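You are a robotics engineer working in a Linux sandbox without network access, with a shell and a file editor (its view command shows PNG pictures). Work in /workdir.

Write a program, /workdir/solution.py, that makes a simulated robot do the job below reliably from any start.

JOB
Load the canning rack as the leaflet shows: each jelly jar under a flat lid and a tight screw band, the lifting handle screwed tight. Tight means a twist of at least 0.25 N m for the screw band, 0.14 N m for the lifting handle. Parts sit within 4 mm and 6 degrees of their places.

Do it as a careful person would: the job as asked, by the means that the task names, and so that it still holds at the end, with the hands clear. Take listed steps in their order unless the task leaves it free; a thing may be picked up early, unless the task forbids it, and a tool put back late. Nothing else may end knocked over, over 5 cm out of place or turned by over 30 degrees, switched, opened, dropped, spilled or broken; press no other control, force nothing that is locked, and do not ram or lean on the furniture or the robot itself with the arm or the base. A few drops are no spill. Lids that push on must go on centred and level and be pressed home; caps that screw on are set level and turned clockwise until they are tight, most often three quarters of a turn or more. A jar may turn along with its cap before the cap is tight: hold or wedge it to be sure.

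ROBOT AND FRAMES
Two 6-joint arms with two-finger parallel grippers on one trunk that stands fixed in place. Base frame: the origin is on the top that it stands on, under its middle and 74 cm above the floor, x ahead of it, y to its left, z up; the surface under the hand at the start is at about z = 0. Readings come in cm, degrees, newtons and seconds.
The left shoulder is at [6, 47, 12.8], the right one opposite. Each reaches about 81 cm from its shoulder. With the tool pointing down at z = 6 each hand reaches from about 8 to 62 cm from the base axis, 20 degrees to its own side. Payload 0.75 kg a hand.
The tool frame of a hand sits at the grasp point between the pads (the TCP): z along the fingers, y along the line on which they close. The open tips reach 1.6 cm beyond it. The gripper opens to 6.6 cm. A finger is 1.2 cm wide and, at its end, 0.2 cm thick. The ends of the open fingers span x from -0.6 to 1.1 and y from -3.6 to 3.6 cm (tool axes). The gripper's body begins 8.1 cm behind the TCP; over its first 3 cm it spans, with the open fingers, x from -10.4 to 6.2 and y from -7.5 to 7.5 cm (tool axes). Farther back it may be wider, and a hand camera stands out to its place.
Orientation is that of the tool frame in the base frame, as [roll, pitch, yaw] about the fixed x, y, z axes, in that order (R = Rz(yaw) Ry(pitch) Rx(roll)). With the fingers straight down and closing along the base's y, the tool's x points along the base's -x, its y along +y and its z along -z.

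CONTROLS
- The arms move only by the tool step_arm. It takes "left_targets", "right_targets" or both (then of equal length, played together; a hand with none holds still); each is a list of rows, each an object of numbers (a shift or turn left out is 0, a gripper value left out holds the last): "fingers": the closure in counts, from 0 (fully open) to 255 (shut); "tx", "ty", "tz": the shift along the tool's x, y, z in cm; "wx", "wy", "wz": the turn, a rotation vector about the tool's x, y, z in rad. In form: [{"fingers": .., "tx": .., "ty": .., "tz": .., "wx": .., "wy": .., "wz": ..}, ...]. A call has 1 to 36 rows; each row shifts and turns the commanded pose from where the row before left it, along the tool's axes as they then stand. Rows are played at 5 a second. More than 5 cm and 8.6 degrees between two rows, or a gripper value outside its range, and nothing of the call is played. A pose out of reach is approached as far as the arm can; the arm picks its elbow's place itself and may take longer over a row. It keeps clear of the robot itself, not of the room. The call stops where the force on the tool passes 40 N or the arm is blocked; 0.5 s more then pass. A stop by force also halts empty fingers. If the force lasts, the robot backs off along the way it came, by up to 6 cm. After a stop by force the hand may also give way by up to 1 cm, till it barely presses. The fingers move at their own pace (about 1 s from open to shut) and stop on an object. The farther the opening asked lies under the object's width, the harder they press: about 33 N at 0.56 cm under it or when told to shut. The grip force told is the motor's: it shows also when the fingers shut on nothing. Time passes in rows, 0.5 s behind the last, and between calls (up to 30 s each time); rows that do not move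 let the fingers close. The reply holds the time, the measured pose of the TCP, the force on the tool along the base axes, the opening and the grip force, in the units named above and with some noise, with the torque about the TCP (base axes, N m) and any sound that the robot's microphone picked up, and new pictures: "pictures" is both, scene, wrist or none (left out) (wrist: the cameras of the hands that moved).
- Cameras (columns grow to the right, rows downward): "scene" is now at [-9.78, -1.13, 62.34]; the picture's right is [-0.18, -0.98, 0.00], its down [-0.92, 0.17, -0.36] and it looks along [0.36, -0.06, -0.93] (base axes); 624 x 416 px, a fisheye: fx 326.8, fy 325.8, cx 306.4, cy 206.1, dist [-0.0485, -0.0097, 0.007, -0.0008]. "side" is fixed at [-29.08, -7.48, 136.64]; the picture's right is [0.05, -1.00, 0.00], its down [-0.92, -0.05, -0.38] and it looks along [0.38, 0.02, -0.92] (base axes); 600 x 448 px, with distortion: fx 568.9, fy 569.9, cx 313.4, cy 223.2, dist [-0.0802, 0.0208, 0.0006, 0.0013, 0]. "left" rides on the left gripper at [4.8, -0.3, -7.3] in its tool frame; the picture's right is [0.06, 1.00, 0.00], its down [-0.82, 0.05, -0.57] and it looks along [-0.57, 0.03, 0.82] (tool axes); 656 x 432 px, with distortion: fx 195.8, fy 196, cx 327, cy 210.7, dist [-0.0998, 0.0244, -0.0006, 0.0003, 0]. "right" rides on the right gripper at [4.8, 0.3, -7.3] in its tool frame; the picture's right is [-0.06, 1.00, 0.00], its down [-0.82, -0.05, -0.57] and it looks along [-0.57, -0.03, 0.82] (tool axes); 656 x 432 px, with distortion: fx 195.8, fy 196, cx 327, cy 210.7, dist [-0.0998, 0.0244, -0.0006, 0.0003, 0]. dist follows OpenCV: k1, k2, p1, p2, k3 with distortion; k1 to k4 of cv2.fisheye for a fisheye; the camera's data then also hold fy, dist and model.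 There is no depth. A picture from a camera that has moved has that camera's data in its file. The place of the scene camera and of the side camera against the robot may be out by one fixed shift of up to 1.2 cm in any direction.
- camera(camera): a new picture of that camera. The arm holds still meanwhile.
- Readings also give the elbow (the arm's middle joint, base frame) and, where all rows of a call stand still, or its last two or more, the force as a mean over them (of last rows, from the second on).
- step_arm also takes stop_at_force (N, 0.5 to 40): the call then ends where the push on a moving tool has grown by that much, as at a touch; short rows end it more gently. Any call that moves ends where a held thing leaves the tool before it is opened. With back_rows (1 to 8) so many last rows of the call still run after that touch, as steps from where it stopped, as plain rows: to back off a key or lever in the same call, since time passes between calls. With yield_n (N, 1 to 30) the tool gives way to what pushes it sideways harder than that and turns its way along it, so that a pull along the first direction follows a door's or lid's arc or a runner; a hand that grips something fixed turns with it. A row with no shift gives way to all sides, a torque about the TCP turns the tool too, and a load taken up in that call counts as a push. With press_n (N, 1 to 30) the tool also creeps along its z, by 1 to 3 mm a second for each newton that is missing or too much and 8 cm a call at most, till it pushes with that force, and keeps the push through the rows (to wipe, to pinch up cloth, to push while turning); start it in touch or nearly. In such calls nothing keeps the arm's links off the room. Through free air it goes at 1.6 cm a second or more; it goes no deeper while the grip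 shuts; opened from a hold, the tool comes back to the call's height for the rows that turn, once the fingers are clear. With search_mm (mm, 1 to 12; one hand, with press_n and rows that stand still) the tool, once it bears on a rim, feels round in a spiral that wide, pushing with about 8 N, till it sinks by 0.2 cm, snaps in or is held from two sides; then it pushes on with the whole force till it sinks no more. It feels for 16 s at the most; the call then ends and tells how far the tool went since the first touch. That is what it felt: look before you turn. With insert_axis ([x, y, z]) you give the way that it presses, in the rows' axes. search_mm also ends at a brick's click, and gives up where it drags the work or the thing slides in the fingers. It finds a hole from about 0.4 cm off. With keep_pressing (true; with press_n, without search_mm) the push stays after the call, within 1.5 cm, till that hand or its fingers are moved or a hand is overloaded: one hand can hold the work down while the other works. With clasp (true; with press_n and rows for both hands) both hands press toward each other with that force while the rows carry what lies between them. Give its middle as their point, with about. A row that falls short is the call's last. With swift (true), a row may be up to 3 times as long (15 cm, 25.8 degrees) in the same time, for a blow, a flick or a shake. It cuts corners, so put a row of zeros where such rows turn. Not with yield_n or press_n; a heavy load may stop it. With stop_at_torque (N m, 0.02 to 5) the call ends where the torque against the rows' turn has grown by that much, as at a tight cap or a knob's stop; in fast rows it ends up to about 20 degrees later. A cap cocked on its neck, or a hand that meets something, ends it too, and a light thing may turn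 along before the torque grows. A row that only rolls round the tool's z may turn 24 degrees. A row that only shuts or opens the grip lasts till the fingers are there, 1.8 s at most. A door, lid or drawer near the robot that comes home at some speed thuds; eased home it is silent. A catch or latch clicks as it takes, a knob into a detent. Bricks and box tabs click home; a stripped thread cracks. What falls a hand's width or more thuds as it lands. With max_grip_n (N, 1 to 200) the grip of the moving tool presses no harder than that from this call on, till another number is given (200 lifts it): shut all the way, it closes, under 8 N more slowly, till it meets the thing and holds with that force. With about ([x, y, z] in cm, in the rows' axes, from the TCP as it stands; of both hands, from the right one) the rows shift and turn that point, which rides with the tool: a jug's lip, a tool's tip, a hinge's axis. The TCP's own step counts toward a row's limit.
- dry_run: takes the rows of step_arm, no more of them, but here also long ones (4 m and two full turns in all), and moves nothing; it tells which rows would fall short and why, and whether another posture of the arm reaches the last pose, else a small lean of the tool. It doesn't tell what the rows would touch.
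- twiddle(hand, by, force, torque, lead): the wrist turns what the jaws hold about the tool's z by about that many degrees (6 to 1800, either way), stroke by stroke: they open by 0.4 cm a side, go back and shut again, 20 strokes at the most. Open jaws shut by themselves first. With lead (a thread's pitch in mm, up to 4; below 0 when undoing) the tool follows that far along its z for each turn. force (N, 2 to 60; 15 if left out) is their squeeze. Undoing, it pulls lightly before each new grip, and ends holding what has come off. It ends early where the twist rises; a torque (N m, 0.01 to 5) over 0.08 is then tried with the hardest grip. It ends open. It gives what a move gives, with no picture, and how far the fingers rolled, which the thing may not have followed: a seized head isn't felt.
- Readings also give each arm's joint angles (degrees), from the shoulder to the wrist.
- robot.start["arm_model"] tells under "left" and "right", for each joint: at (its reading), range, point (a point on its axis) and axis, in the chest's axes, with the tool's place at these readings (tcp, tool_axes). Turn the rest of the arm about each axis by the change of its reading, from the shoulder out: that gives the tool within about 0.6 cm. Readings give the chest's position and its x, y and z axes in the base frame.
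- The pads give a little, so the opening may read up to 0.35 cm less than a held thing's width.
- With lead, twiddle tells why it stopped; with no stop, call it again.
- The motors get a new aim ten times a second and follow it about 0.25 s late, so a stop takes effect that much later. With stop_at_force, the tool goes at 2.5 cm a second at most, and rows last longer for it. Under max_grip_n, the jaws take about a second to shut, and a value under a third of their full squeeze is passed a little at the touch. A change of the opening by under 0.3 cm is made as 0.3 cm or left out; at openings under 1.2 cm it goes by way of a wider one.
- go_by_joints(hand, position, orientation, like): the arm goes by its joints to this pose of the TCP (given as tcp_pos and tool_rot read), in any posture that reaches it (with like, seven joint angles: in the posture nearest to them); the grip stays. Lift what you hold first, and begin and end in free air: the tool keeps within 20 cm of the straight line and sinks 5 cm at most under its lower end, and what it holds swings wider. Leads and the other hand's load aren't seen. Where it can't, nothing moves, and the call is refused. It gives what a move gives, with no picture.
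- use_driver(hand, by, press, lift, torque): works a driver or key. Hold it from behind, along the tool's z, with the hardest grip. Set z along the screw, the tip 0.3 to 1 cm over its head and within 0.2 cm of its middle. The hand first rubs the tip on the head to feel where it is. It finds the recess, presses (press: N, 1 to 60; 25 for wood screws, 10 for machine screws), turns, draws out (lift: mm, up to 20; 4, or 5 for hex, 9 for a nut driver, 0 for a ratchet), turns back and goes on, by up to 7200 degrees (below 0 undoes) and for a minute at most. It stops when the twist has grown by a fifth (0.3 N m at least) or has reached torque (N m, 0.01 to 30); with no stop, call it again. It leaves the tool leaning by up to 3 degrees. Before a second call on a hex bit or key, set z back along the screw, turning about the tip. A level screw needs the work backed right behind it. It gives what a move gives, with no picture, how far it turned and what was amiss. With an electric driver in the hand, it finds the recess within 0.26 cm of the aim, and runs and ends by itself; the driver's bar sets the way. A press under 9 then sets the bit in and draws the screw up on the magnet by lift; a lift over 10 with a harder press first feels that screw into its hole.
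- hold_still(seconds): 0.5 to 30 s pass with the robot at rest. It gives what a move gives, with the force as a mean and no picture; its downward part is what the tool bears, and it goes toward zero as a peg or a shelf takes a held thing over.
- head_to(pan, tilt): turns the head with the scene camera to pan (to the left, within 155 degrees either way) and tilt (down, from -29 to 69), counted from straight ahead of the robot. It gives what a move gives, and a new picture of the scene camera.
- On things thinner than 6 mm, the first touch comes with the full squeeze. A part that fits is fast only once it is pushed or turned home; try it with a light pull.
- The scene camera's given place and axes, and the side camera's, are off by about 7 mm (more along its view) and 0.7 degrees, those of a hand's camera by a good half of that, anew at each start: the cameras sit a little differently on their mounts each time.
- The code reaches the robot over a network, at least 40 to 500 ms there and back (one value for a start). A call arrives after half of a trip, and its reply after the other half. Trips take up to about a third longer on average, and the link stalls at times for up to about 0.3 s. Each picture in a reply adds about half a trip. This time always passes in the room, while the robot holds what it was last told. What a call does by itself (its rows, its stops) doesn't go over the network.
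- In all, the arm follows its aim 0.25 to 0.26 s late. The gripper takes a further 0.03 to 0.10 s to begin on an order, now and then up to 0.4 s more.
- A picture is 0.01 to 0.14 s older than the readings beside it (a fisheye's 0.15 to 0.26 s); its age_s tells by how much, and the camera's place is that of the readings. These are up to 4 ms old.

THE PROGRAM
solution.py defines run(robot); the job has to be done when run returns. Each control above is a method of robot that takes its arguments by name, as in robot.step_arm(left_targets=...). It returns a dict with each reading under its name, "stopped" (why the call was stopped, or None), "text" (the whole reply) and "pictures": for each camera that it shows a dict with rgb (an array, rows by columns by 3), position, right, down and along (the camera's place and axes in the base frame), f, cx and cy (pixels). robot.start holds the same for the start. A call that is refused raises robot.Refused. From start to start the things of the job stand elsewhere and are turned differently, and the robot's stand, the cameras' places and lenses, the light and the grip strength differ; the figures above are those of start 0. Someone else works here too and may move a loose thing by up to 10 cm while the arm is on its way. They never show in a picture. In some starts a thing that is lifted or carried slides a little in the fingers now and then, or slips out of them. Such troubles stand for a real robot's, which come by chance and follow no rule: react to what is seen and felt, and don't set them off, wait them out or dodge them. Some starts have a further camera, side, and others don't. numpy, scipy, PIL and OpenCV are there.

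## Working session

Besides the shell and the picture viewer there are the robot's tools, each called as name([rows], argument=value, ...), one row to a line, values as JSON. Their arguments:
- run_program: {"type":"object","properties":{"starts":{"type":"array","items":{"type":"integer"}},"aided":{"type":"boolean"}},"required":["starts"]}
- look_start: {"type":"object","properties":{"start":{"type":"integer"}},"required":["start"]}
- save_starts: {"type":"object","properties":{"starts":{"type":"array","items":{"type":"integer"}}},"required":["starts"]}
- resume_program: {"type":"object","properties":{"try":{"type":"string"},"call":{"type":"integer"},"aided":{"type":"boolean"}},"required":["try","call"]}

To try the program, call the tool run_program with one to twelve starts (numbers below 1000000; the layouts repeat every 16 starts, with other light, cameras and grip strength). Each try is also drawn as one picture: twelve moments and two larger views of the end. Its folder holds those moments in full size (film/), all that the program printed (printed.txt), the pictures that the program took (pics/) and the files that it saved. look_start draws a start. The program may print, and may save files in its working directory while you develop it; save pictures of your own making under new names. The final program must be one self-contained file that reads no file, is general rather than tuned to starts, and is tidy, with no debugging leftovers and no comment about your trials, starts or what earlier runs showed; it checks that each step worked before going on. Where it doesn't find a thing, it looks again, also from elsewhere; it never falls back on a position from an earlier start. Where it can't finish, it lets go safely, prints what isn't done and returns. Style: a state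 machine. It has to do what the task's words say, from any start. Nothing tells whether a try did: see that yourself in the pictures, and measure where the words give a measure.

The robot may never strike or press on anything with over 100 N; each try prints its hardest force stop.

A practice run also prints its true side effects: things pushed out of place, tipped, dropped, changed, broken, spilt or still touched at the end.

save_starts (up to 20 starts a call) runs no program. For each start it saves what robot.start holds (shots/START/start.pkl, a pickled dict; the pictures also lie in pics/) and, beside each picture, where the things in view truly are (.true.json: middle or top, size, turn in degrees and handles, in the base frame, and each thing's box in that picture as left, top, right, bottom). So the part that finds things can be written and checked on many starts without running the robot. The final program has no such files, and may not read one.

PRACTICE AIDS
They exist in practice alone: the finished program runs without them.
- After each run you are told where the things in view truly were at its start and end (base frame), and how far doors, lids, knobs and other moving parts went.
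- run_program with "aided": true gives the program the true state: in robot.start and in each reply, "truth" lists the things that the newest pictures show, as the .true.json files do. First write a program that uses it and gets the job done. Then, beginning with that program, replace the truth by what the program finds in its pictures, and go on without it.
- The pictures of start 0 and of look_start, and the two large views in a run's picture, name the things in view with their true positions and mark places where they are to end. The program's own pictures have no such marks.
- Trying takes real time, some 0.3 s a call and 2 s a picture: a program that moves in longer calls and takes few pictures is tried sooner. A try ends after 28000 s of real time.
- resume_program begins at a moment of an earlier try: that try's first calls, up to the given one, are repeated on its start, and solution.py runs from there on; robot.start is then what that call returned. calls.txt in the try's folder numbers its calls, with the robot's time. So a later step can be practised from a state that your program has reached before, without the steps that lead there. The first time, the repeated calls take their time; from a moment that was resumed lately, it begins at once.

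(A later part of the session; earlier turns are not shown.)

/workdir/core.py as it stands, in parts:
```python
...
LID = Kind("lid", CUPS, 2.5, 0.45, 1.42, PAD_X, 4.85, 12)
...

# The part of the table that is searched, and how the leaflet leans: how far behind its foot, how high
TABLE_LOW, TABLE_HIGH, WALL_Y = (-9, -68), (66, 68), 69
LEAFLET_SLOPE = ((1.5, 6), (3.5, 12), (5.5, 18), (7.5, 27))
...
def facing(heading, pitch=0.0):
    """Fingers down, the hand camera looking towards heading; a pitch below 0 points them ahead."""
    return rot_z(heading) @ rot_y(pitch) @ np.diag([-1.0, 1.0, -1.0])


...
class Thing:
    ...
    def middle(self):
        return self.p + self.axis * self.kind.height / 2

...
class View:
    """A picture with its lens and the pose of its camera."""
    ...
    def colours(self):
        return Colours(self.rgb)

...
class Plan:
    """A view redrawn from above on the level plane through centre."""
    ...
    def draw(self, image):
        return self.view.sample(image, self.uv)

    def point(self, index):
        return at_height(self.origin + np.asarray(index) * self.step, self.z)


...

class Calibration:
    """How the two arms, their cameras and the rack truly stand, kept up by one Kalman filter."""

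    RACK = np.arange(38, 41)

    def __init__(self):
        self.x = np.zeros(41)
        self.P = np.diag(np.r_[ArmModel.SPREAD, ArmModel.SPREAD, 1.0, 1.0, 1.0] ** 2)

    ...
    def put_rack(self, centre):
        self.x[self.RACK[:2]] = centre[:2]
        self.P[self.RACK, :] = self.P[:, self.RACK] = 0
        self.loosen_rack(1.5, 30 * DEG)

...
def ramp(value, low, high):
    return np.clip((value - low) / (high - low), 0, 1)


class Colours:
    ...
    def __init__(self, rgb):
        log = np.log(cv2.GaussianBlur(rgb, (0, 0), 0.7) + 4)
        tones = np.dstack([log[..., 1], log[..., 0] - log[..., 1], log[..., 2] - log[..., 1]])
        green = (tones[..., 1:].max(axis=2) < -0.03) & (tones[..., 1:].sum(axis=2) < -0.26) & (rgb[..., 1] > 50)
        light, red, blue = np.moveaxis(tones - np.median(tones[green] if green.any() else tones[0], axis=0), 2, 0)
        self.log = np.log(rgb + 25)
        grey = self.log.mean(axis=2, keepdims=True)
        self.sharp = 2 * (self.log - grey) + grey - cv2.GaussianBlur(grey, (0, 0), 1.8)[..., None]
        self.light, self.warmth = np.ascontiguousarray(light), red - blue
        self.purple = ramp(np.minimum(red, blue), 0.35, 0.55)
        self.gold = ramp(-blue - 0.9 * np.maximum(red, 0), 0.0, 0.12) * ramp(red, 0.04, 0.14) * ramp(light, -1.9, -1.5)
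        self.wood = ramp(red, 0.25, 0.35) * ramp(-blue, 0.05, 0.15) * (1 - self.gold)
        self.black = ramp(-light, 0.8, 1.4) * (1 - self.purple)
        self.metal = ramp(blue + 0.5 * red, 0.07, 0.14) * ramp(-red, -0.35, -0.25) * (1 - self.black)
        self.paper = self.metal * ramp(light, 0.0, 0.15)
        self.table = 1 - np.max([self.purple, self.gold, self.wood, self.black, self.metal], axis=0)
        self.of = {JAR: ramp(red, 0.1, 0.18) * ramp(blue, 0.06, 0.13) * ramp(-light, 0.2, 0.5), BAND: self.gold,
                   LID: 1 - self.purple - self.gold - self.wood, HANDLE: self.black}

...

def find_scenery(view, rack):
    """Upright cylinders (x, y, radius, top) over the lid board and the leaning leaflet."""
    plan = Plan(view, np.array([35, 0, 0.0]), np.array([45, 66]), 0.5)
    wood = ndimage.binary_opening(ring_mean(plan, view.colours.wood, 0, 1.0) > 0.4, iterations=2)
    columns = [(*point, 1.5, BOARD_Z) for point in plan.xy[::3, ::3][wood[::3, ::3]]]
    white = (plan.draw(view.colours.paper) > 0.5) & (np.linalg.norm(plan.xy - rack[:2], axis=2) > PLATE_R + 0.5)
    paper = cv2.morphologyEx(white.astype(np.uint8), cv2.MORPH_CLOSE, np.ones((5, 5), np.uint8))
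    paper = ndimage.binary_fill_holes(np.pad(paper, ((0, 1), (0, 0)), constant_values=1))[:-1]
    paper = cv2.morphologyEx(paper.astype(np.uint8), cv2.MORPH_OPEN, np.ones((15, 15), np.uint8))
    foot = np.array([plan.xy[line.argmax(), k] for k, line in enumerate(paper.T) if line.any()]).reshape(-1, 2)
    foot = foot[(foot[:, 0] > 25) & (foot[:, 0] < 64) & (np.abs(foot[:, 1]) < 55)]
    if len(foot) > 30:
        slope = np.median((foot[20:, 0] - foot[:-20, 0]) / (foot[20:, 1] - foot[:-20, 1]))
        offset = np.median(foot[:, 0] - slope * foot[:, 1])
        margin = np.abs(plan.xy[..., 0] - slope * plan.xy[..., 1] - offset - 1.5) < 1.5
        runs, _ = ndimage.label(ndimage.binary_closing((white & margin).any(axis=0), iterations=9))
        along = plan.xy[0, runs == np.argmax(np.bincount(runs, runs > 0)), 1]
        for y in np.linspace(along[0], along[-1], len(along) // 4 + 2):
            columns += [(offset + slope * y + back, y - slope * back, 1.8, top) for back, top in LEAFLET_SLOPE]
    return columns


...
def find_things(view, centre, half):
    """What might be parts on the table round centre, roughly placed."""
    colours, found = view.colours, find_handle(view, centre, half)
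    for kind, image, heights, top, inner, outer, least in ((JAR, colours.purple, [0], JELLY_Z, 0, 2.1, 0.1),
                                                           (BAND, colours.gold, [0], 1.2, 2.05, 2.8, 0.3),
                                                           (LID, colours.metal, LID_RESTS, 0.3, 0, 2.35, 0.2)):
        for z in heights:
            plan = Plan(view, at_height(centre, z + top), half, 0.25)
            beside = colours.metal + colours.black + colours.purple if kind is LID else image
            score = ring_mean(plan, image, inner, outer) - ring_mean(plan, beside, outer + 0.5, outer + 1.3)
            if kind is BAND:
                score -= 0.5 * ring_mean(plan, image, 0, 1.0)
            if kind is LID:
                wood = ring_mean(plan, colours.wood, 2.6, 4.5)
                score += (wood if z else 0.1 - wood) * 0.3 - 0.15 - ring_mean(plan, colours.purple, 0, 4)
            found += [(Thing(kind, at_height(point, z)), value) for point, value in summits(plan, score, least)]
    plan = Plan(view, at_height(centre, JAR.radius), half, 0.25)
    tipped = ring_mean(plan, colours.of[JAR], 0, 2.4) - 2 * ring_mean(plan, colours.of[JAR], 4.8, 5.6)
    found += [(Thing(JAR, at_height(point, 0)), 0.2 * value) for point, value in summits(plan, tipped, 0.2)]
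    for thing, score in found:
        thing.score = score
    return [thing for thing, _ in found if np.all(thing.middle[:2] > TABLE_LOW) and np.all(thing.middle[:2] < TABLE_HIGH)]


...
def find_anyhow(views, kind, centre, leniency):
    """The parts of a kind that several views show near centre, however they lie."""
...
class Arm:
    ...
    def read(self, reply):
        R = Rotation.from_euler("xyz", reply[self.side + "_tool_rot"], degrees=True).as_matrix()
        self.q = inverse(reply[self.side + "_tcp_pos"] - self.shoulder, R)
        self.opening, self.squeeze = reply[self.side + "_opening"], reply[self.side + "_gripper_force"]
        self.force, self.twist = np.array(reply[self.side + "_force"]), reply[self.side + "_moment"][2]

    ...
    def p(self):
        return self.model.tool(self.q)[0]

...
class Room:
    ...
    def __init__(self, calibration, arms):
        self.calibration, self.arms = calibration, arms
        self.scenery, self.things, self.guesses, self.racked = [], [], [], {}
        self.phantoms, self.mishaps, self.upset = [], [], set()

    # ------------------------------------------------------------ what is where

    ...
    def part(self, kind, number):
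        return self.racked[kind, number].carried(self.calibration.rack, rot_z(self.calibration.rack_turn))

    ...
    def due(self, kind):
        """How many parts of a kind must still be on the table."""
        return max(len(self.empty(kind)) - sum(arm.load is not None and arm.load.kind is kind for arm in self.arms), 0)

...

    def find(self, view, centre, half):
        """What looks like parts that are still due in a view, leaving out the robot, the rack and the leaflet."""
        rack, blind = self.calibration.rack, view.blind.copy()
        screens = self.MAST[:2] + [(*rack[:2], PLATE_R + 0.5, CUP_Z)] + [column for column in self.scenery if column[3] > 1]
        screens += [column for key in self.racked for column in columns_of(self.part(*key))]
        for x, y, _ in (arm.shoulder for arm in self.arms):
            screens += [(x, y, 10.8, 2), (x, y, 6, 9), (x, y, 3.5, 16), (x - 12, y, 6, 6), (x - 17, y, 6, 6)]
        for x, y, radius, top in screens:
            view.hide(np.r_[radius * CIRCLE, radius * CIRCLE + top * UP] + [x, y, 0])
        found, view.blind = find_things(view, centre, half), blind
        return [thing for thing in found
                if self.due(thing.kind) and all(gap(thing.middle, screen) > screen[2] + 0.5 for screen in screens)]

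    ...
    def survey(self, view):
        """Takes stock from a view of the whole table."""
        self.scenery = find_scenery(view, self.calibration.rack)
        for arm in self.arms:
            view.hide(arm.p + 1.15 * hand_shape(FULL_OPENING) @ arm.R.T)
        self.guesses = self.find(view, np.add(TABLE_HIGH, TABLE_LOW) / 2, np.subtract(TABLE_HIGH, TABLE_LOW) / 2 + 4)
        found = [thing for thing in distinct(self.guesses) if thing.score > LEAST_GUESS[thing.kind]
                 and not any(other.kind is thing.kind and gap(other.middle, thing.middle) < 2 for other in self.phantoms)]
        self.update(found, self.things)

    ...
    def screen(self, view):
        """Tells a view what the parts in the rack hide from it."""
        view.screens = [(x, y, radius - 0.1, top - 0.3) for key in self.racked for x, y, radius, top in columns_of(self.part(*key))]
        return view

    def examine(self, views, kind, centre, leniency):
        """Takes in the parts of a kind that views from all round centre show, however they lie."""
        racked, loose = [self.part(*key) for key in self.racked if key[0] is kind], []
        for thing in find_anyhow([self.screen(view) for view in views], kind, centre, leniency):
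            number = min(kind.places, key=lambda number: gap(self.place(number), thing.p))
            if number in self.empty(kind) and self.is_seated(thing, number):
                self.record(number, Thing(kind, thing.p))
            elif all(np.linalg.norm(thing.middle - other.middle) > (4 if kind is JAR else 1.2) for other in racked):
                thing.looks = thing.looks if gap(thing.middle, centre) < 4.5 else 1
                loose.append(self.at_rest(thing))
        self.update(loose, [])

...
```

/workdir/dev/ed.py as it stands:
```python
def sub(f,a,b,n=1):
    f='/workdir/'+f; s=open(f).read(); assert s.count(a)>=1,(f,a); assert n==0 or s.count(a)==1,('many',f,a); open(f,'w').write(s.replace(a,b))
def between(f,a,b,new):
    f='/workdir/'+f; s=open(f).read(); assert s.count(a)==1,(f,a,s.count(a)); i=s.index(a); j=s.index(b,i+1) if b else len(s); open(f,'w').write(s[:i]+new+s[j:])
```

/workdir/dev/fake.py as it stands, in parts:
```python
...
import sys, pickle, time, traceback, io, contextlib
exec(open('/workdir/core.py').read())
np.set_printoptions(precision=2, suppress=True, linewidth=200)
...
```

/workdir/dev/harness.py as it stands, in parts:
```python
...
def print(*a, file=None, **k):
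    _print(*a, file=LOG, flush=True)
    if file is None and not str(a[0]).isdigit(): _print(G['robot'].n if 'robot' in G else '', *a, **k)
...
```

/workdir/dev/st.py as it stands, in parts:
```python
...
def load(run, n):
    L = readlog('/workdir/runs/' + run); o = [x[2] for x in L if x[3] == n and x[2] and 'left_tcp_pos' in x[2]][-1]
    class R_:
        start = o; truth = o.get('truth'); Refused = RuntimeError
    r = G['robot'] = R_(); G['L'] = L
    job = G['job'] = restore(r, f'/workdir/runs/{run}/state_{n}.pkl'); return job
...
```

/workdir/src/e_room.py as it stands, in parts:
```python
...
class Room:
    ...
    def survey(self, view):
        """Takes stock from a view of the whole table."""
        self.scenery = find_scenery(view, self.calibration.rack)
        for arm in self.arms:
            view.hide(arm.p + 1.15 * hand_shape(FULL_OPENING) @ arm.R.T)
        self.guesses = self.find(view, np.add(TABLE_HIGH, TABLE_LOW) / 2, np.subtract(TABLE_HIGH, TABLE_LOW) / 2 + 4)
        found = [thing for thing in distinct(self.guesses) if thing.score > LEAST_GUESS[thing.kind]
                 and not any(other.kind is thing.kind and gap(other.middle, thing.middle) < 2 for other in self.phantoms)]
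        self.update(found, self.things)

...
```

View /tmp/m.png

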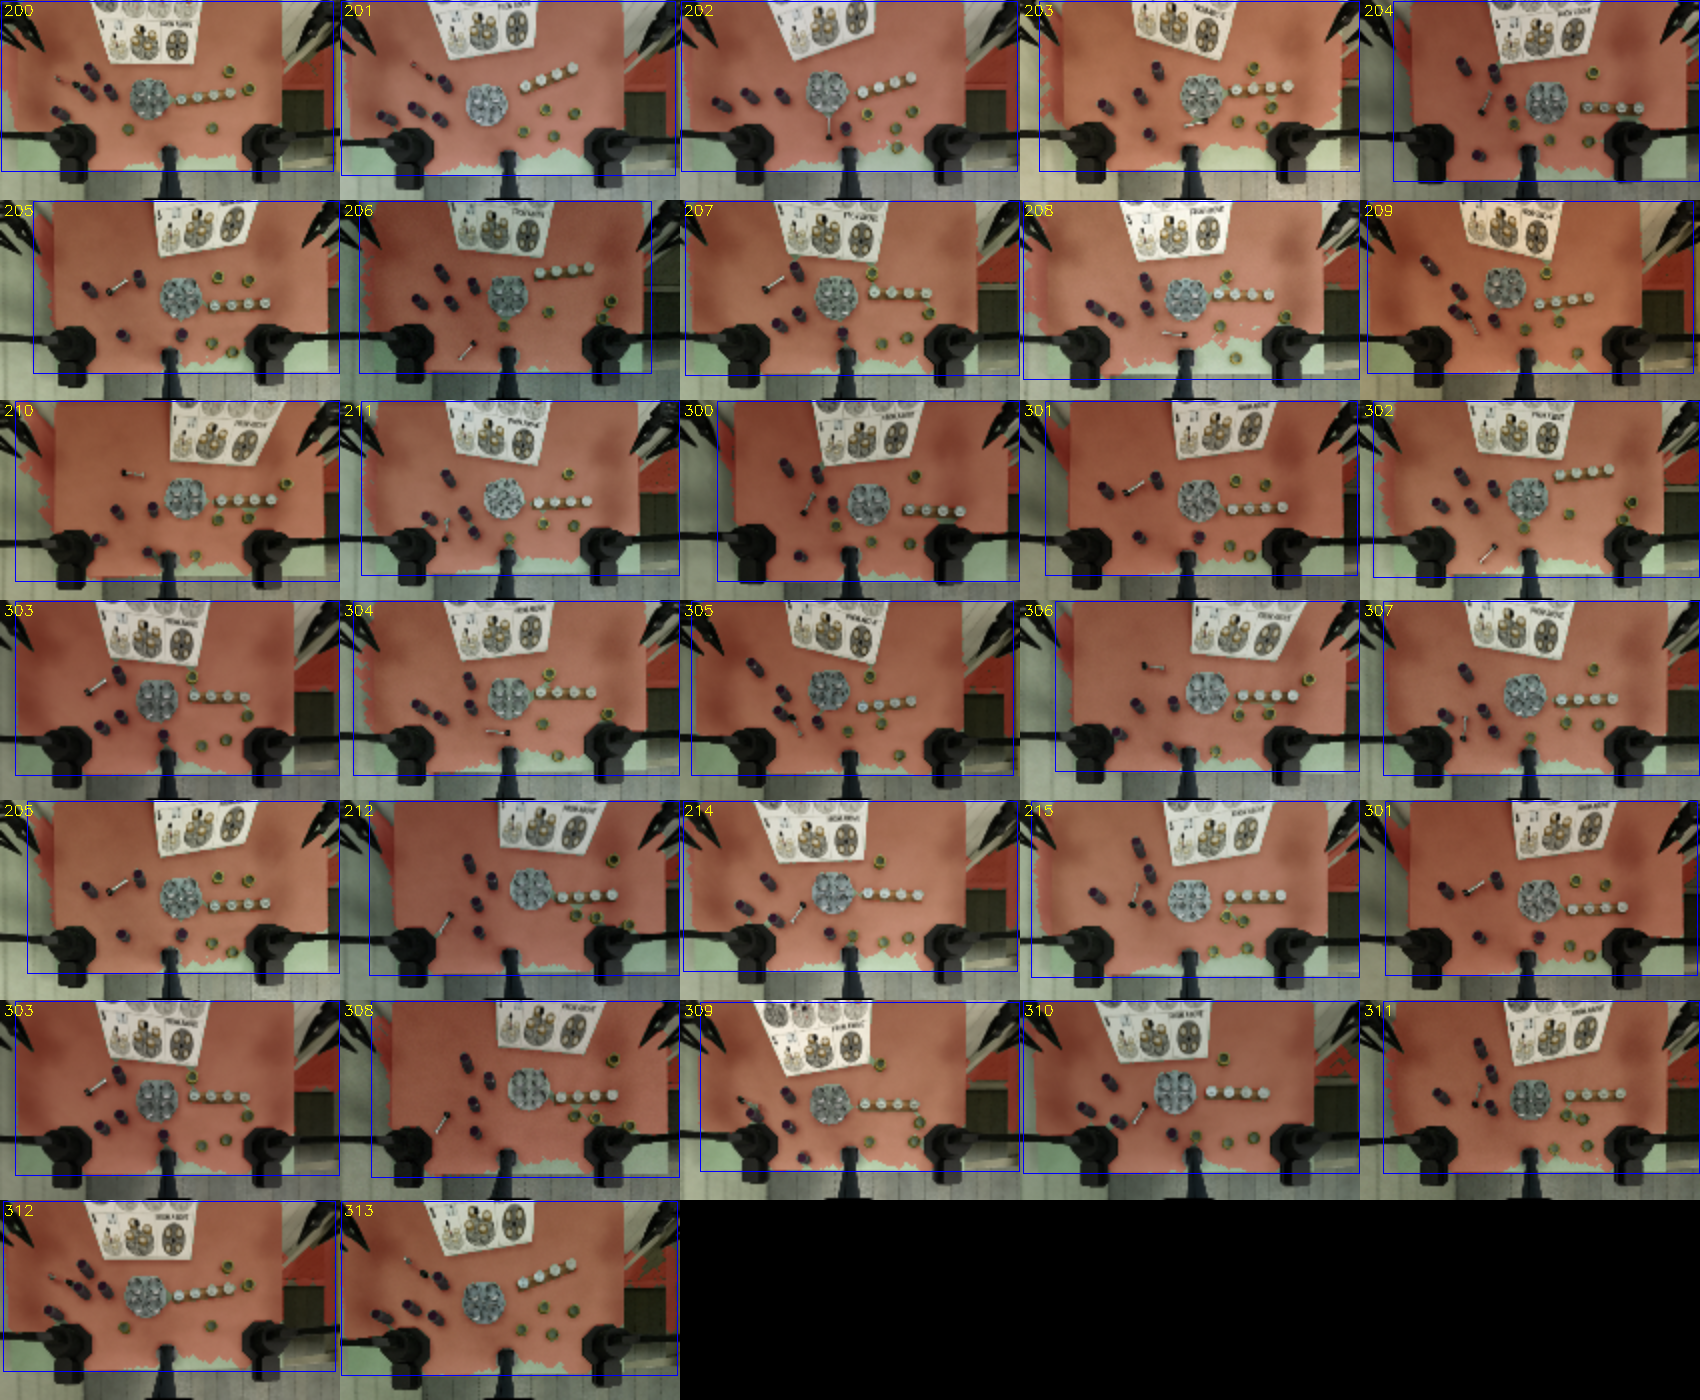

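```bash
cd /workdir; cat > /tmp/t1.py <<'EOF'
import sys,glob,json,os,re
src=open('/workdir/core.py').read().replace("        self.purple = ramp(","        self.red,self.blue=red,blue\n        self.purple = ramp(")
exec(src)
np.set_printoptions(precision=2,suppress=True,linewidth=250)
ims=[]
for i,d in enumerate(sorted(glob.glob('/workdir/runs/02[4679]_*'))):
    fs=sorted([f for f in glob.glob(d+'/pics/*_scene.png') if not os.path.basename(f).startswith('000')],key=lambda f:int(os.path.basename(f).split('_')[0]))
    f=fs[0]; v=View(dict(json.load(open(f[:-4]+'.json')),rgb=cv2.imread(f)[...,::-1])); c=v.colours
    green=ramp(-(c.red+c.blue),-0.16,-0.1)*ramp(-np.abs(c.red-c.blue),-0.2,-0.12)*ramp(c.light,-0.9,-0.7)
    plan = Plan(v, np.array([32, 0, 0.0]), np.array([16, 80]), 0.5)
    share=plan.draw(green.astype(np.float32)).mean(axis=0)
    runs,_=ndimage.label((share>0.4)|(np.abs(plan.xy[0,:,1])<45))
    ys=plan.xy[0,runs==runs[len(runs)//2],1]
    print(d[-12:],ys[0],ys[-1],end=' | ')
    big = Plan(v, np.array([30, 0, 0.0]), np.array([50, 85]), 0.5)
    im=big.draw(v.rgb)[...,::-1].astype(np.uint8).copy()
    for y in ys[[0,-1]]: im[::3,int((y+85)*2)]=(0,0,255)
    im=im[::-1,::-1].copy(); cv2.putText(im,d[-3:],(3,15),0,0.5,(0,255,255),1); ims.append(im)
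while len(ims)%5: ims.append(ims[0]*0)
cv2.imwrite('/tmp/m.png',np.vstack([np.hstack(ims[i:i+5]) for i in range(0,len(ims),5)]))
EOF
python3 /tmp/t1.py
```

```text
024_start200 -56.5 79.5 | 024_start201 -57.5 79.5 | 024_start202 -58.0 79.5 | 024_start203 -76.0 74.5 | 024_start204 -79.0 59.0 | 024_start205 -79.5 63.0 | 024_start206 -67.0 79.5 | 024_start207 -64.0 79.5 | 024_start208 -67.5 79.5 | 024_start209 -56.5 79.5 | 024_start210 -77.5 79.5 | 024_start211 -65.0 77.0 | 026_start300 -79.5 58.0 | 026_start301 -77.0 60.5 | 026_start302 -67.5 79.0 | 026_start303 -62.5 76.0 | 026_start304 -69.0 78.5 | 026_start305 -57.0 76.5 | 026_start306 -78.5 59.0 | 026_start307 -69.0 71.0 | 027_start205 -79.5 63.5 | 027_start212 -78.5 61.5 | 027_start214 -58.0 79.0 | 027_start215 -69.5 79.5 | 027_start301 -77.0 60.5 | 027_start303 -62.5 76.0 | 029_start308 -79.5 62.0 | 029_start309 -58.0 75.0 | 029_start310 -62.5 77.0 | 029_start311 -69.0 70.0 | 029_start312 -57.0 79.5 | 029_start313 -57.5 79.5 | 
```

View /tmp/m.png

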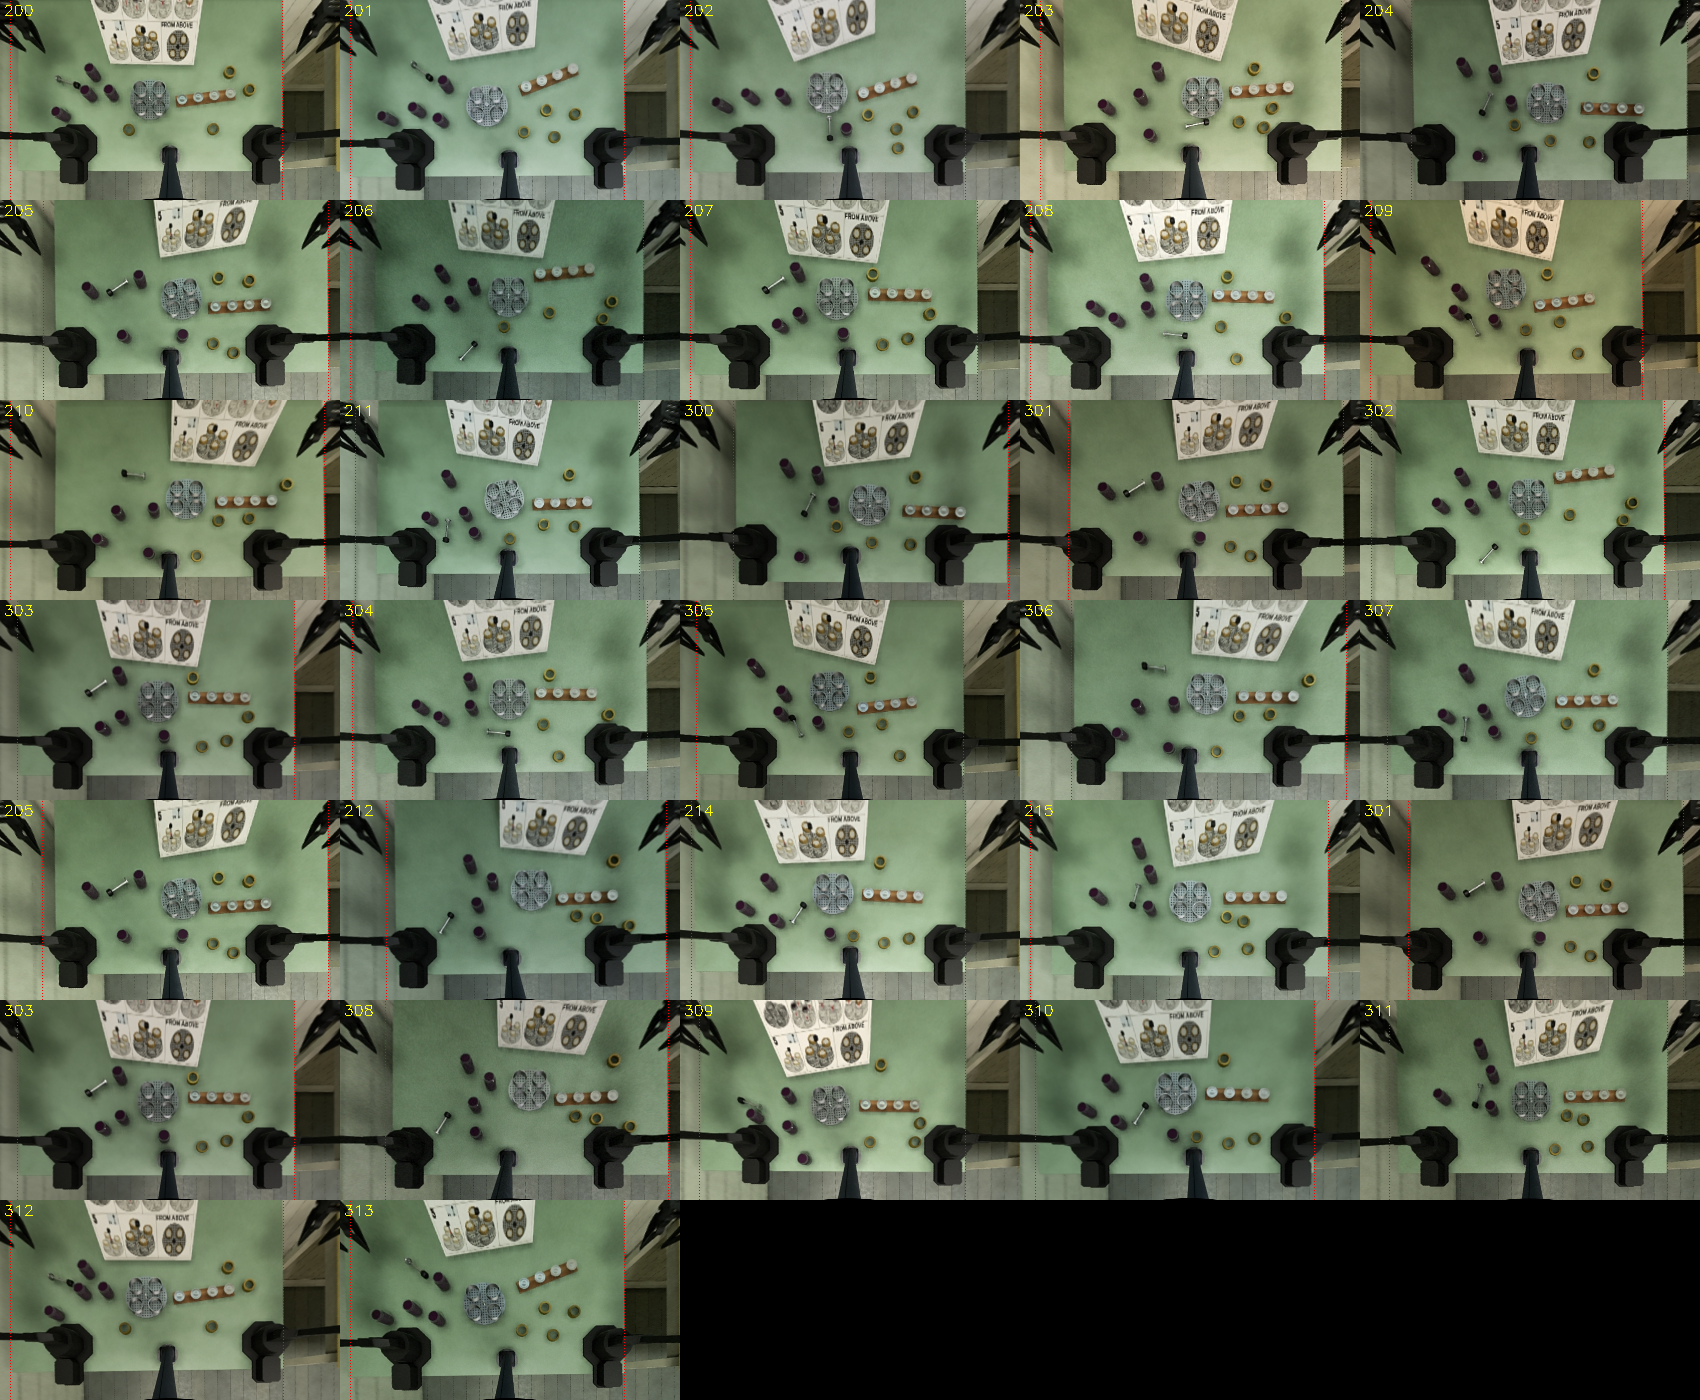

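```bash
cd /workdir; python3 - <<'EOF'
exec(open('/workdir/dev/ed.py').read())
sub('src/c_vision.py','''        self.purple = ramp(np.minimum''','''        self.green = ramp(-red - blue, -0.16, -0.1) * ramp(-np.abs(red - blue), -0.2, -0.12) * ramp(light, -0.9, -0.7)
        self.purple = ramp(np.minimum''')
sub('src/c_vision.py','''def find_scenery(view, rack):''','''def find_sides(view):
    """Where the table ends on the right and on the left; it reaches at least to the arms' bases."""
    plan = Plan(view, np.array([32, 0, 0.0]), np.array([16, 80]), 0.5)
    y = plan.xy[0, :, 1]
    runs, _ = ndimage.label((plan.draw(view.colours.green).mean(axis=0) > 0.4) | (np.abs(y) < BASES_Y))
    return y[runs == runs[len(y) // 2]][[0, -1]]


def find_scenery(view, rack):''')
sub('src/c_vision.py','''    return [thing for thing, _ in found if np.all(thing.middle[:2] > TABLE_LOW) and np.all(thing.middle[:2] < TABLE_HIGH)]
''','''    return [thing for thing, _ in found]
''')
sub('src/a_geometry.py','''TABLE_LOW, TABLE_HIGH, WALL_Y = (-9, -68), (66, 68), 69''','''TABLE_LOW, TABLE_HIGH, BASES_Y, WALL_Y = (-4, -68), (66, 68), 56, 69''')
sub('src/e_room.py','''        self.phantoms, self.mishaps, self.upset = [], [], set()
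''','''        self.phantoms, self.mishaps, self.upset = [], [], set()
        self.sides = -BASES_Y, BASES_Y
''')
sub('src/e_room.py','''    def find(self, view, centre, half):''','''    def on_table(self, point):
        """Whether a point lies well within the table's edges, which with the floor beyond can look like a part."""
        within = self.sides[0] + 3 < point[1] < self.sides[1] - 3
        return within and np.all(point[:2] > TABLE_LOW) and np.all(point[:2] < TABLE_HIGH)

    def find(self, view, centre, half):''')
sub('src/e_room.py','''        return [thing for thing in found
                if self.due(thing.kind) and all(''','''        return [thing for thing in found if self.due(thing.kind) and self.on_table(thing.middle)
                and all(''')
sub('src/e_room.py','''        self.scenery = find_scenery(view, self.calibration.rack)
''','''        self.sides, self.scenery = find_sides(view), find_scenery(view, self.calibration.rack)
''')
sub('src/e_room.py','''        for thing in find_anyhow([self.screen(view) for view in views], kind, centre, leniency):
''','''        found = find_anyhow([self.screen(view) for view in views], kind, centre, leniency)
        for thing in (thing for thing in found if self.on_table(thing.middle)):
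''')
EOF
./build.sh; grep -n "find_things\|find_scenery\|def survey\|Room\.\|room\.survey" dev/fake.py | head; cat > /tmp/t2.py <<'EOF'
import sys,glob,json,os,re,pickle
exec(open('/workdir/core.py').read())
np.set_printoptions(precision=1,suppress=True,linewidth=250)
worst=[]
for d in sorted(glob.glob('/workdir/runs/02[24579]_*')+glob.glob('/workdir/runs/026_*')):
    fs=sorted([f for f in glob.glob(d+'/pics/*_scene.png') if not os.path.basename(f).startswith('000')],key=lambda f:int(os.path.basename(f).split('_')[0]))
    S=np.array([find_sides(View(dict(json.load(open(f[:-4]+'.json')),rgb=cv2.imread(f)[...,::-1]))) for f in fs[:12]])
    print(d[-12:],len(S),'right',S[:,0].min(),S[:,0].max(),'left',S[:,1].min(),S[:,1].max())
ys=[]
for f in glob.glob('/workdir/shots/*/pics/*scene.true.json'):
    T=json.load(open(f)); T=T if isinstance(T,list) else T.get('things',T)
    P=np.array([t['centre'] for t in T if t['name'] in ('homemade jelly jar','flat lid','screw band','lifting handle')])
    ys.append((f.split('/')[3],P[:,0].min(),P[:,1].min(),P[:,1].max()))
print(sorted(ys,key=lambda y:int(y[0]) if y[0].isdigit() else 0))
EOF
python3 /tmp/t2.py
```

```text
2308 solution.py
64:        c = Room.MAST + [(*x[:2], x[2] - 1.2, x[3]) for x in s.scenery] + [(*s.rack[:2], PLATE_R, PLATE_Z)] + [(*c[:2], 3.4, CUP_Z) for c in s.cups] + [(*a.shoulder[:2], *z) for a in s.arms.values() for z in ((10, 2), (7.5, 20))]
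157:def find_scenery(view, rack): return W.scenery
164:def find_things(view, centre, half):
022_start103 4 right -68.0 -68.0 left 69.0 69.5
022_start104 6 right -57.5 -57.0 left 79.5 79.5
022_start105 2 right -58.5 -58.5 left 79.5 79.5
022_start106 7 right -57.0 -56.0 left 79.0 79.5
022_start111 4 right -64.5 -64.5 left 74.5 74.5
022_start113 3 right -58.0 -58.0 left 77.0 77.5
022_start114 12 right -77.5 -76.0 left 59.5 60.0
022_start115 2 right -69.5 -69.5 left 72.5 72.5
024_start200 6 right -57.0 -56.5 left 79.5 79.5
024_start201 2 right -57.5 -57.5 left 79.5 79.5
024_start202 12 right -58.0 -58.0 left 79.5 79.5
024_start203 2 right -76.0 -76.0 left 74.5 74.5
024_start204 2 right -79.0 -79.0 left 59.0 59.0
024_start205 2 right -79.5 -79.5 left 62.5 63.0
024_start206 2 right -67.5 -67.0 left 79.0 79.5
024_start207 4 right -64.0 -64.0 left 79.5 79.5
024_start208 3 right -67.5 -67.5 left 79.5 79.5
024_start209 2 right -56.5 -56.5 left 79.5 79.5
024_start210 4 right -78.5 -77.0 left 69.0 79.5
024_start211 3 right -65.0 -65.0 left 77.0 77.0
025_start202 3 right -58.0 -58.0 left 79.5 79.5
025_start205 2 right -79.5 -79.5 left 62.0 63.0
025_start212 4 right -78.5 -78.5 left 58.5 62.5
025_start213 4 right -59.5 -59.0 left 79.5 79.5
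025_start214 2 right -58.0 -58.0 left 79.0 79.0
025_start215 2 right -69.5 -69.5 left 79.5 79.5
025_start216 3 right -59.0 -58.5 left 77.5 77.5
025_start217 3 right -57.5 -57.0 left 79.5 79.5
026_start300 3 right -79.5 -79.5 left 58.0 58.0
026_start301 12 right -77.0 -77.0 left 60.5 60.5
026_start302 2 right -67.5 -67.5 left 79.0 79.0
026_start303 4 right -63.0 -62.5 left 75.5 76.0
026_start304 9 right -69.0 -69.0 left 78.0 78.5
026_start305 3 right -57.5 -57.0 left 76.0 76.5
026_start306 2 right -78.5 -78.5 left 59.0 59.0
026_start307 2 right -69.0 -69.0 left 71.0 71.5
027_start205 2 right -79.5 -79.5 left 62.5 63.5
027_start212 5 right -78.5 -78.5 left 58.0 62.5
027_start214 2 right -58.0 -58.0 left 79.0 79.0
027_start215 2 right -69.5 -69.5 left 79.5 79.5
027_start301 2 right -77.0 -77.0 left 60.5 60.5
027_start303 2 right -62.5 -62.5 left 76.0 76.0
029_start308 12 right -80.0 -79.0 left 59.5 62.5
029_start309 4 right -58.5 -58.0 left 74.5 75.5
029_start310 2 right -62.5 -62.5 left 77.0 77.0
029_start311 2 right -69.0 -69.0 left 70.0 71.0
029_start312 12 right -57.0 -56.5 left 79.5 79.5
029_start313 12 right -57.5 -57.5 left 79.5 79.5
[('0', np.float64(0.4), np.float64(-47.8), np.float64(41.8)), ('1', np.float64(2.7), np.float64(-30.0), np.float64(45.4)), ('2', np.float64(3.3), np.float64(-57.9), np.float64(32.6)), ('3', np.float64(10.6), np.float64(-39.5), np.float64(37.9)), ('4', np.float64(12.0), np.float64(-58.0), np.float64(31.5)), ('5', np.float64(-1.4), np.float64(-34.4), np.float64(50.7)), ('6', np.float64(7.2), np.float64(-32.7), np.float64(49.3)), ('7', np.float64(4.6), np.float64(-43.2), np.float64(42.3)), ('8', np.float64(13.6), np.float64(-39.8), np.float64(52.3)), ('9', np.float64(11.8), np.float64(-32.3), np.float64(56.4)), ('10', np.float64(4.7), np.float64(-31.0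), np.float64(59.3)), ('11', np.float64(9.1), np.float64(-45.4), np.float64(38.9)), ('12', np.float64(-0.3), np.float64(-52.5), np.float64(29.9)), ('13', np.float64(2.7), np.float64(-45.7), np.float64(37.5)), ('14', np.float64(3.1), np.float64(-50.4), np.float64(41.9)), ('15', np.float64(6.9), np.float64(-38.8), np.float64(34.1)), ('100', np.float64(12.0), np.float64(-58.0), np.float64(31.5)), ('101', np.float64(-1.4), np.float64(-34.4), np.float64(50.7)), ('102', np.float64(7.2), np.float64(-32.7), np.float64(49.3)), ('103', np.float64(4.6), np.float64(-43.2), np.float64(42.3)), ('104', np.float64(13.6), np.float64(-39.8), np.float64(52.3)), ('105', np.float64(11.8), np.float64(-32.3), np.float64(56.4)), ('106', np.float64(4.7), np.float64(-31.0), np.float64(59.3)), ('107', np.float64(9.1), np.float64(-45.4), np.float64(38.9)), ('108', np.float64(-0.3), np.float64(-52.5), np.float64(29.9)), ('109', np.float64(2.7), np.float64(-45.7), np.float64(37.5)), ('110', np.float64(3.1), np.float64(-50.4), np.float64(41.9)), ('111', np.float64(6.9), np.float64(-38.8), np.float64(34.1)), ('112', np.float64(0.4), np.float64(-47.8), np.float64(41.8)), ('113', np.float64(2.8), np.float64(-30.0), np.float64(45.4)), ('114', np.float64(3.3), np.float64(-57.9), np.float64(32.6)), ('115', np.float64(10.6), np.float64(-39.5), np.float64(37.9)), ('116', np.float64(12.0), np.float64(-58.0), np.float64(31.4)), ('117', np.float64(-1.4), np.float64(-34.4), np.float64(50.7)), ('118', np.float64(7.2), np.float64(-32.7), np.float64(49.3)), ('119', np.float64(4.6), np.float64(-43.2), np.float64(42.2))]
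```

```bash
cd /workdir; python3 - <<'EOF'
exec(open('/workdir/dev/ed.py').read())
between('src/c_vision.py','def find_sides(view):','def find_scenery','''def find_top(view):
    """The lowest and the highest corner of the table's top, which reaches at least round the arms' bases."""
    plan = Plan(view, np.add(TABLE_HIGH, TABLE_LOW) / 2, np.subtract(TABLE_HIGH, TABLE_LOW) / 2, 0.5)
    green, x, y, ends = plan.draw(view.colours.green), plan.xy[:, 0, 0], plan.xy[0, :, 1], []
    for along, share, sure in ((x, green[:, np.abs(y) < 35].mean(axis=1), x >= BASES_X),
                               (y, green[np.abs(x - 32) < 16].mean(axis=0), np.abs(y) <= BASES_Y)):
        runs, _ = ndimage.label((share > 0.4) | sure)
        ends.append(along[runs == runs[len(along) // 2]][[0, -1]])
    return np.transpose(ends)


''')
sub('src/a_geometry.py','''TABLE_LOW, TABLE_HIGH, BASES_Y, WALL_Y = (-4, -68), (66, 68), 56, 69''','''TABLE_LOW, TABLE_HIGH, BASES_X, BASES_Y, WALL_Y = (-13, -72, 0), (70, 72, 0), -7, 56, 69''')
sub('src/e_room.py','''        self.sides = -BASES_Y, BASES_Y
''','''        self.top = None
''')
between('src/e_room.py','        within = self.sides[0]','    def find(self','''        return bool(np.all(point[:2] > self.top[0] + 3) and np.all(point[:2] < self.top[1] - 3))

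''')
sub('src/e_room.py','self.sides, self.scenery = find_sides(view),','self.top, self.scenery = find_top(view),')
sub('src/e_room.py','np.subtract(TABLE_HIGH, TABLE_LOW) / 2 + 4)','np.subtract(TABLE_HIGH, TABLE_LOW) / 2)')
EOF
grep -n "TABLE_LOW\|TABLE_HIGH" src/*.py dev/fake.py; sed -n 150,175p dev/fake.py
```

```text
src/a_geometry.py:72:TABLE_LOW, TABLE_HIGH, BASES_X, BASES_Y, WALL_Y = (-13, -72, 0), (70, 72, 0), -7, 56, 69
src/c_vision.py:78:    plan = Plan(view, np.add(TABLE_HIGH, TABLE_LOW) / 2, np.subtract(TABLE_HIGH, TABLE_LOW) / 2, 0.5)
src/e_room.py:221:        self.guesses = self.find(view, np.add(TABLE_HIGH, TABLE_LOW) / 2, np.subtract(TABLE_HIGH, TABLE_LOW) / 2)
        for side, a in s.arms.items():
            p, R = s.pose(a); out.update({side + '_tcp_pos': p, side + '_tool_rot': Rotation.from_matrix(R).as_euler('xyz', degrees=True), side + '_opening': a.opening, side + '_moment': [0, 0, a.twist], side + '_force': [0, 0, 0], side + '_gripper_force': 30})
        return out
    def head_to(s, pan, tilt):
        r = s.reply([]); s.calls += 1; R = rot_z(pan * DEG) @ rot_y((90 + tilt) * DEG) @ rot_z(-np.pi / 2)
        r['pictures']['scene'] = dict(s.start['pictures']['scene'], right=R[:, 0], down=R[:, 1], along=R[:, 2]); return r
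def find_rack(view): return W.rack + np.r_[W.rng.normal(0, 0.7, 2), 0]
def find_scenery(view, rack): return W.scenery
def copy_of(t, noise=0.0, **k):
    n = Thing(t.kind, t.p + np.r_[W.rng.normal(0, noise, 2), 0], t.axis); n.score = 0.9; vars(n).update(k); return n
def free(t): return all(a.held is not t for a in W.arms.values())
def guess_of(t, noise):
    if t.kind is HANDLE or t.upright: return copy_of(t, noise)
    return copy_of(Thing(t.kind, at_height(t.middle, 0)), noise, score=0.18 if t.kind is JAR else 0.3 if lying(t) else 0.9)
def find_things(view, centre, half):
    return [guess_of(t, 0.7 if view.fisheye else 0.1) for t in W.things if np.all(np.abs(t.middle[:2] - centre[:2]) < half) and view.sees(view.project([t.middle]))[0] and free(t)]
def measure(view, thing, spread=1.0, free_height=False):
    T = [t for t in W.things if t.kind is thing.kind and gap(t.middle, thing.middle) < spread * 1.2 and view.sees(view.project(outline_of(t))).mean() > 0.4 and (abs(t.axis @ thing.axis) > 0.9)]
    if not T: return None
    t = T[0] if T[0].axis @ thing.axis > 0 else T[0].flipped()
    return copy_of(t, 0.04, looks=1)
def shifted(view, thing, spread, free_height=False):
    T = [t for t in W.things if t.kind is thing.kind and gap(t.middle, thing.middle) < 1]
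    return copy_of(T[0], 0.04, looks=1) if T else copy_of(thing, score=0.1)
def find_anyhow(views, kind, centre, leniency):
    return [copy_of(t, 0.05, looks=len(views)) for t in W.things if t.kind is kind and free(t) and np.abs(t.middle - centre)[:2].max() < 7]
```

```bash
cd /workdir; python3 - <<'EOF'
exec(open('/workdir/dev/ed.py').read())
sub('src/a_geometry.py','''TABLE_LOW, TABLE_HIGH, BASES_X, BASES_Y, WALL_Y = (-13, -72, 0), (70, 72, 0), -7, 56, 69''','''TABLE_MIDDLE, TABLE_HALF = np.array([28.5, 0, 0]), np.array([41.5, 72])
BASES_X, BASES_Y, WALL_Y = -7, 56, 69''')
sub('src/a_geometry.py','''# The part of the table that is searched, and how the leaflet leans: how far behind its foot, how high''','''# The area that is searched, how far the table reaches at least, and how the leaflet leans: how far behind its foot, how high''')
sub('src/c_vision.py','np.add(TABLE_HIGH, TABLE_LOW) / 2, np.subtract(TABLE_HIGH, TABLE_LOW) / 2','TABLE_MIDDLE, TABLE_HALF')
sub('src/e_room.py','np.add(TABLE_HIGH, TABLE_LOW) / 2, np.subtract(TABLE_HIGH, TABLE_LOW) / 2','TABLE_MIDDLE, TABLE_HALF')
sub('dev/fake.py','def find_scenery(view, rack): return W.scenery\n','def find_scenery(view, rack): return W.scenery\ndef find_top(view): return np.array([[-8, -70], [69.5, 70]])\n')
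EOF
./build.sh; cat > /tmp/t2.py <<'EOF'
import sys,glob,json,os,re,pickle,types
exec(open('/workdir/core.py').read())
old={}; exec(open('/workdir/old/v8/solution.py').read() if os.path.exists('/workdir/old/v8/solution.py') else open('/tmp/final_v8.py').read(),old)
np.set_printoptions(precision=1,suppress=True,linewidth=250)
def survey(ns,f):
    v=ns['View'](dict(json.load(open(f[:-4]+'.json')),rgb=cv2.imread(f)[...,::-1]))
    cal=ns['Calibration'](); rack=ns['find_rack'](v); cal.put_rack(rack)
    arms=[types.SimpleNamespace(shoulder=np.array([6,s*47,12.8]),p=np.array([34,s*47,22.]),R=facing(0),load=None) for s in (1,-1)]
    room=ns['Room'](cal,arms); room.survey(v); return room
for d in sorted(glob.glob('/workdir/runs/02[4569]_*')):
    fs=sorted([f for f in glob.glob(d+'/pics/*_scene.png') if not os.path.basename(f).startswith('000')],key=lambda f:int(os.path.basename(f).split('_')[0]))
    a,b=survey(globals(),fs[0]),survey(old,fs[0])
    A,B=({(t.kind.name,*t.p.round(1)) for t in r.things} for r in (a,b))
    print(d[-12:],a.top.ravel(),len(A),len(B),A^B or '', 'guesses',len(a.guesses),len(b.guesses))
r=survey(globals(),'/workdir/runs/029_start312/pics/437_scene.png'); print([(t.kind.name,t.p,round(t.score,2)) for t in r.guesses if t.kind is LID])
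r=survey(old,'/workdir/runs/029_start312/pics/437_scene.png'); print([(t.kind.name,t.p,round(t.score,2)) for t in r.guesses if t.kind.name=='lid'])
EOF
python3 /tmp/t2.py
```

```text
2311 solution.py
024_start200 [ -7.  -56.5  69.5  71.5] 13 13  guesses 24 27
024_start201 [ -7.  -57.5  69.5  71.5] 13 13  guesses 23 25
024_start202 [ -7.  -58.   69.5  71.5] 13 13  guesses 23 27
024_start203 [ -7.  -72.   69.5  71.5] 13 13  guesses 26 26
024_start204 [-10.5 -72.   69.5  59. ] 13 13  guesses 29 29
024_start205 [ -7.  -72.   69.5  63. ] 13 13  guesses 23 23
024_start206 [ -7.  -67.   69.5  71.5] 13 13  guesses 23 25
024_start207 [ -7.5 -64.   69.5  71.5] 13 13  guesses 24 29
024_start208 [ -7.  -67.5  69.5  71.5] 13 13  guesses 23 24
024_start209 [ -7.  -56.5  69.5  71.5] 13 13  guesses 25 31
024_start210 [ -8.5 -72.   69.5  71.5] 13 13  guesses 24 24
024_start211 [ -7.  -65.   69.5  71.5] 13 13  guesses 22 23
025_start202 [ -7.  -58.   69.5  71.5] 13 13  guesses 23 27
025_start205 [ -7.  -72.   69.5  63. ] 13 13  guesses 23 23
025_start212 [ -7.  -72.   69.5  61. ] 13 13  guesses 22 22
025_start213 [ -7.5 -59.5  69.5  71.5] 13 13  guesses 22 26
025_start214 [ -7.  -58.   69.5  71.5] 13 13  guesses 23 25
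025_start215 [ -7.  -69.5  69.5  71.5] 13 13  guesses 24 25
025_start216 [ -7.  -59.   69.5  71.5] 13 13  guesses 23 29
025_start217 [ -7.5 -57.5  69.5  71.5] 13 13  guesses 24 28
026_start300 [-11.  -72.   69.5  58. ] 13 13  guesses 24 24
026_start301 [ -8.  -72.   69.5  60.5] 13 13  guesses 25 26
026_start302 [ -7.5 -67.5  69.5  71.5] 13 13  guesses 21 21
026_start303 [ -7.5 -62.5  69.5  71.5] 13 13  guesses 24 30
026_start304 [ -7.  -69.   69.5  71.5] 13 13  guesses 26 28
026_start305 [ -7.5 -57.   69.5  71.5] 13 13  guesses 25 31
026_start306 [ -7.  -72.   69.5  59. ] 13 13  guesses 22 23
026_start307 [ -7.5 -69.   69.5  71.5] 13 13  guesses 23 24
029_start308 [ -7.5 -72.   69.5  62. ] 13 13  guesses 23 23
029_start309 [ -7.  -58.   69.5  71.5] 13 13  guesses 28 35
029_start310 [ -7.  -62.5  69.5  71.5] 13 13  guesses 28 32
029_start311 [ -7.  -69.   69.5  70.5] 13 13  guesses 24 25
029_start312 [ -7.  -57.   69.5  71.5] 13 13  guesses 23 30
029_start313 [ -7.5 -57.5  69.5  71.5] 13 13  guesses 25 28
[('lid', array([ 35. , -29.2,   0. ]), 0.69), ('lid', array([33.8, -0.8,  0. ]), 0.67), ('lid', array([28. , -8.8,  0. ]), 0.51), ('lid', array([32.8, -0.5,  1.5]), 0.86), ('lid', array([ 34. , -28.5,   1.5]), 0.86), ('lid', array([29.8, -7.5,  1.5]), 0.64)]
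[('lid', array([ 35. , -29.2,   0. ]), 0.69), ('lid', array([33.8, -0.8,  0. ]), 0.67), ('lid', array([28. , -8.8,  0. ]), 0.51), ('lid', array([ 56., -58.,   0.]), 0.35), ('lid', array([ 47.8, -58.5,   0. ]), 0.25), ('lid', array([ -7.5, -40. ,   0. ]), 0.22), ('lid', array([  2. , -59.5,   0. ]), 0.21), ('lid', array([32.8, -0.5,  1.5]), 0.86), ('lid', array([ 34. , -28.5,   1.5]), 0.86), ('lid', array([29.8, -7.5,  1.5]), 0.64), ('lid', array([ 54.8, -56.8,   1.5]), 0.32), ('lid', array([ 46.5, -57. ,   1.5]), 0.21)]
```

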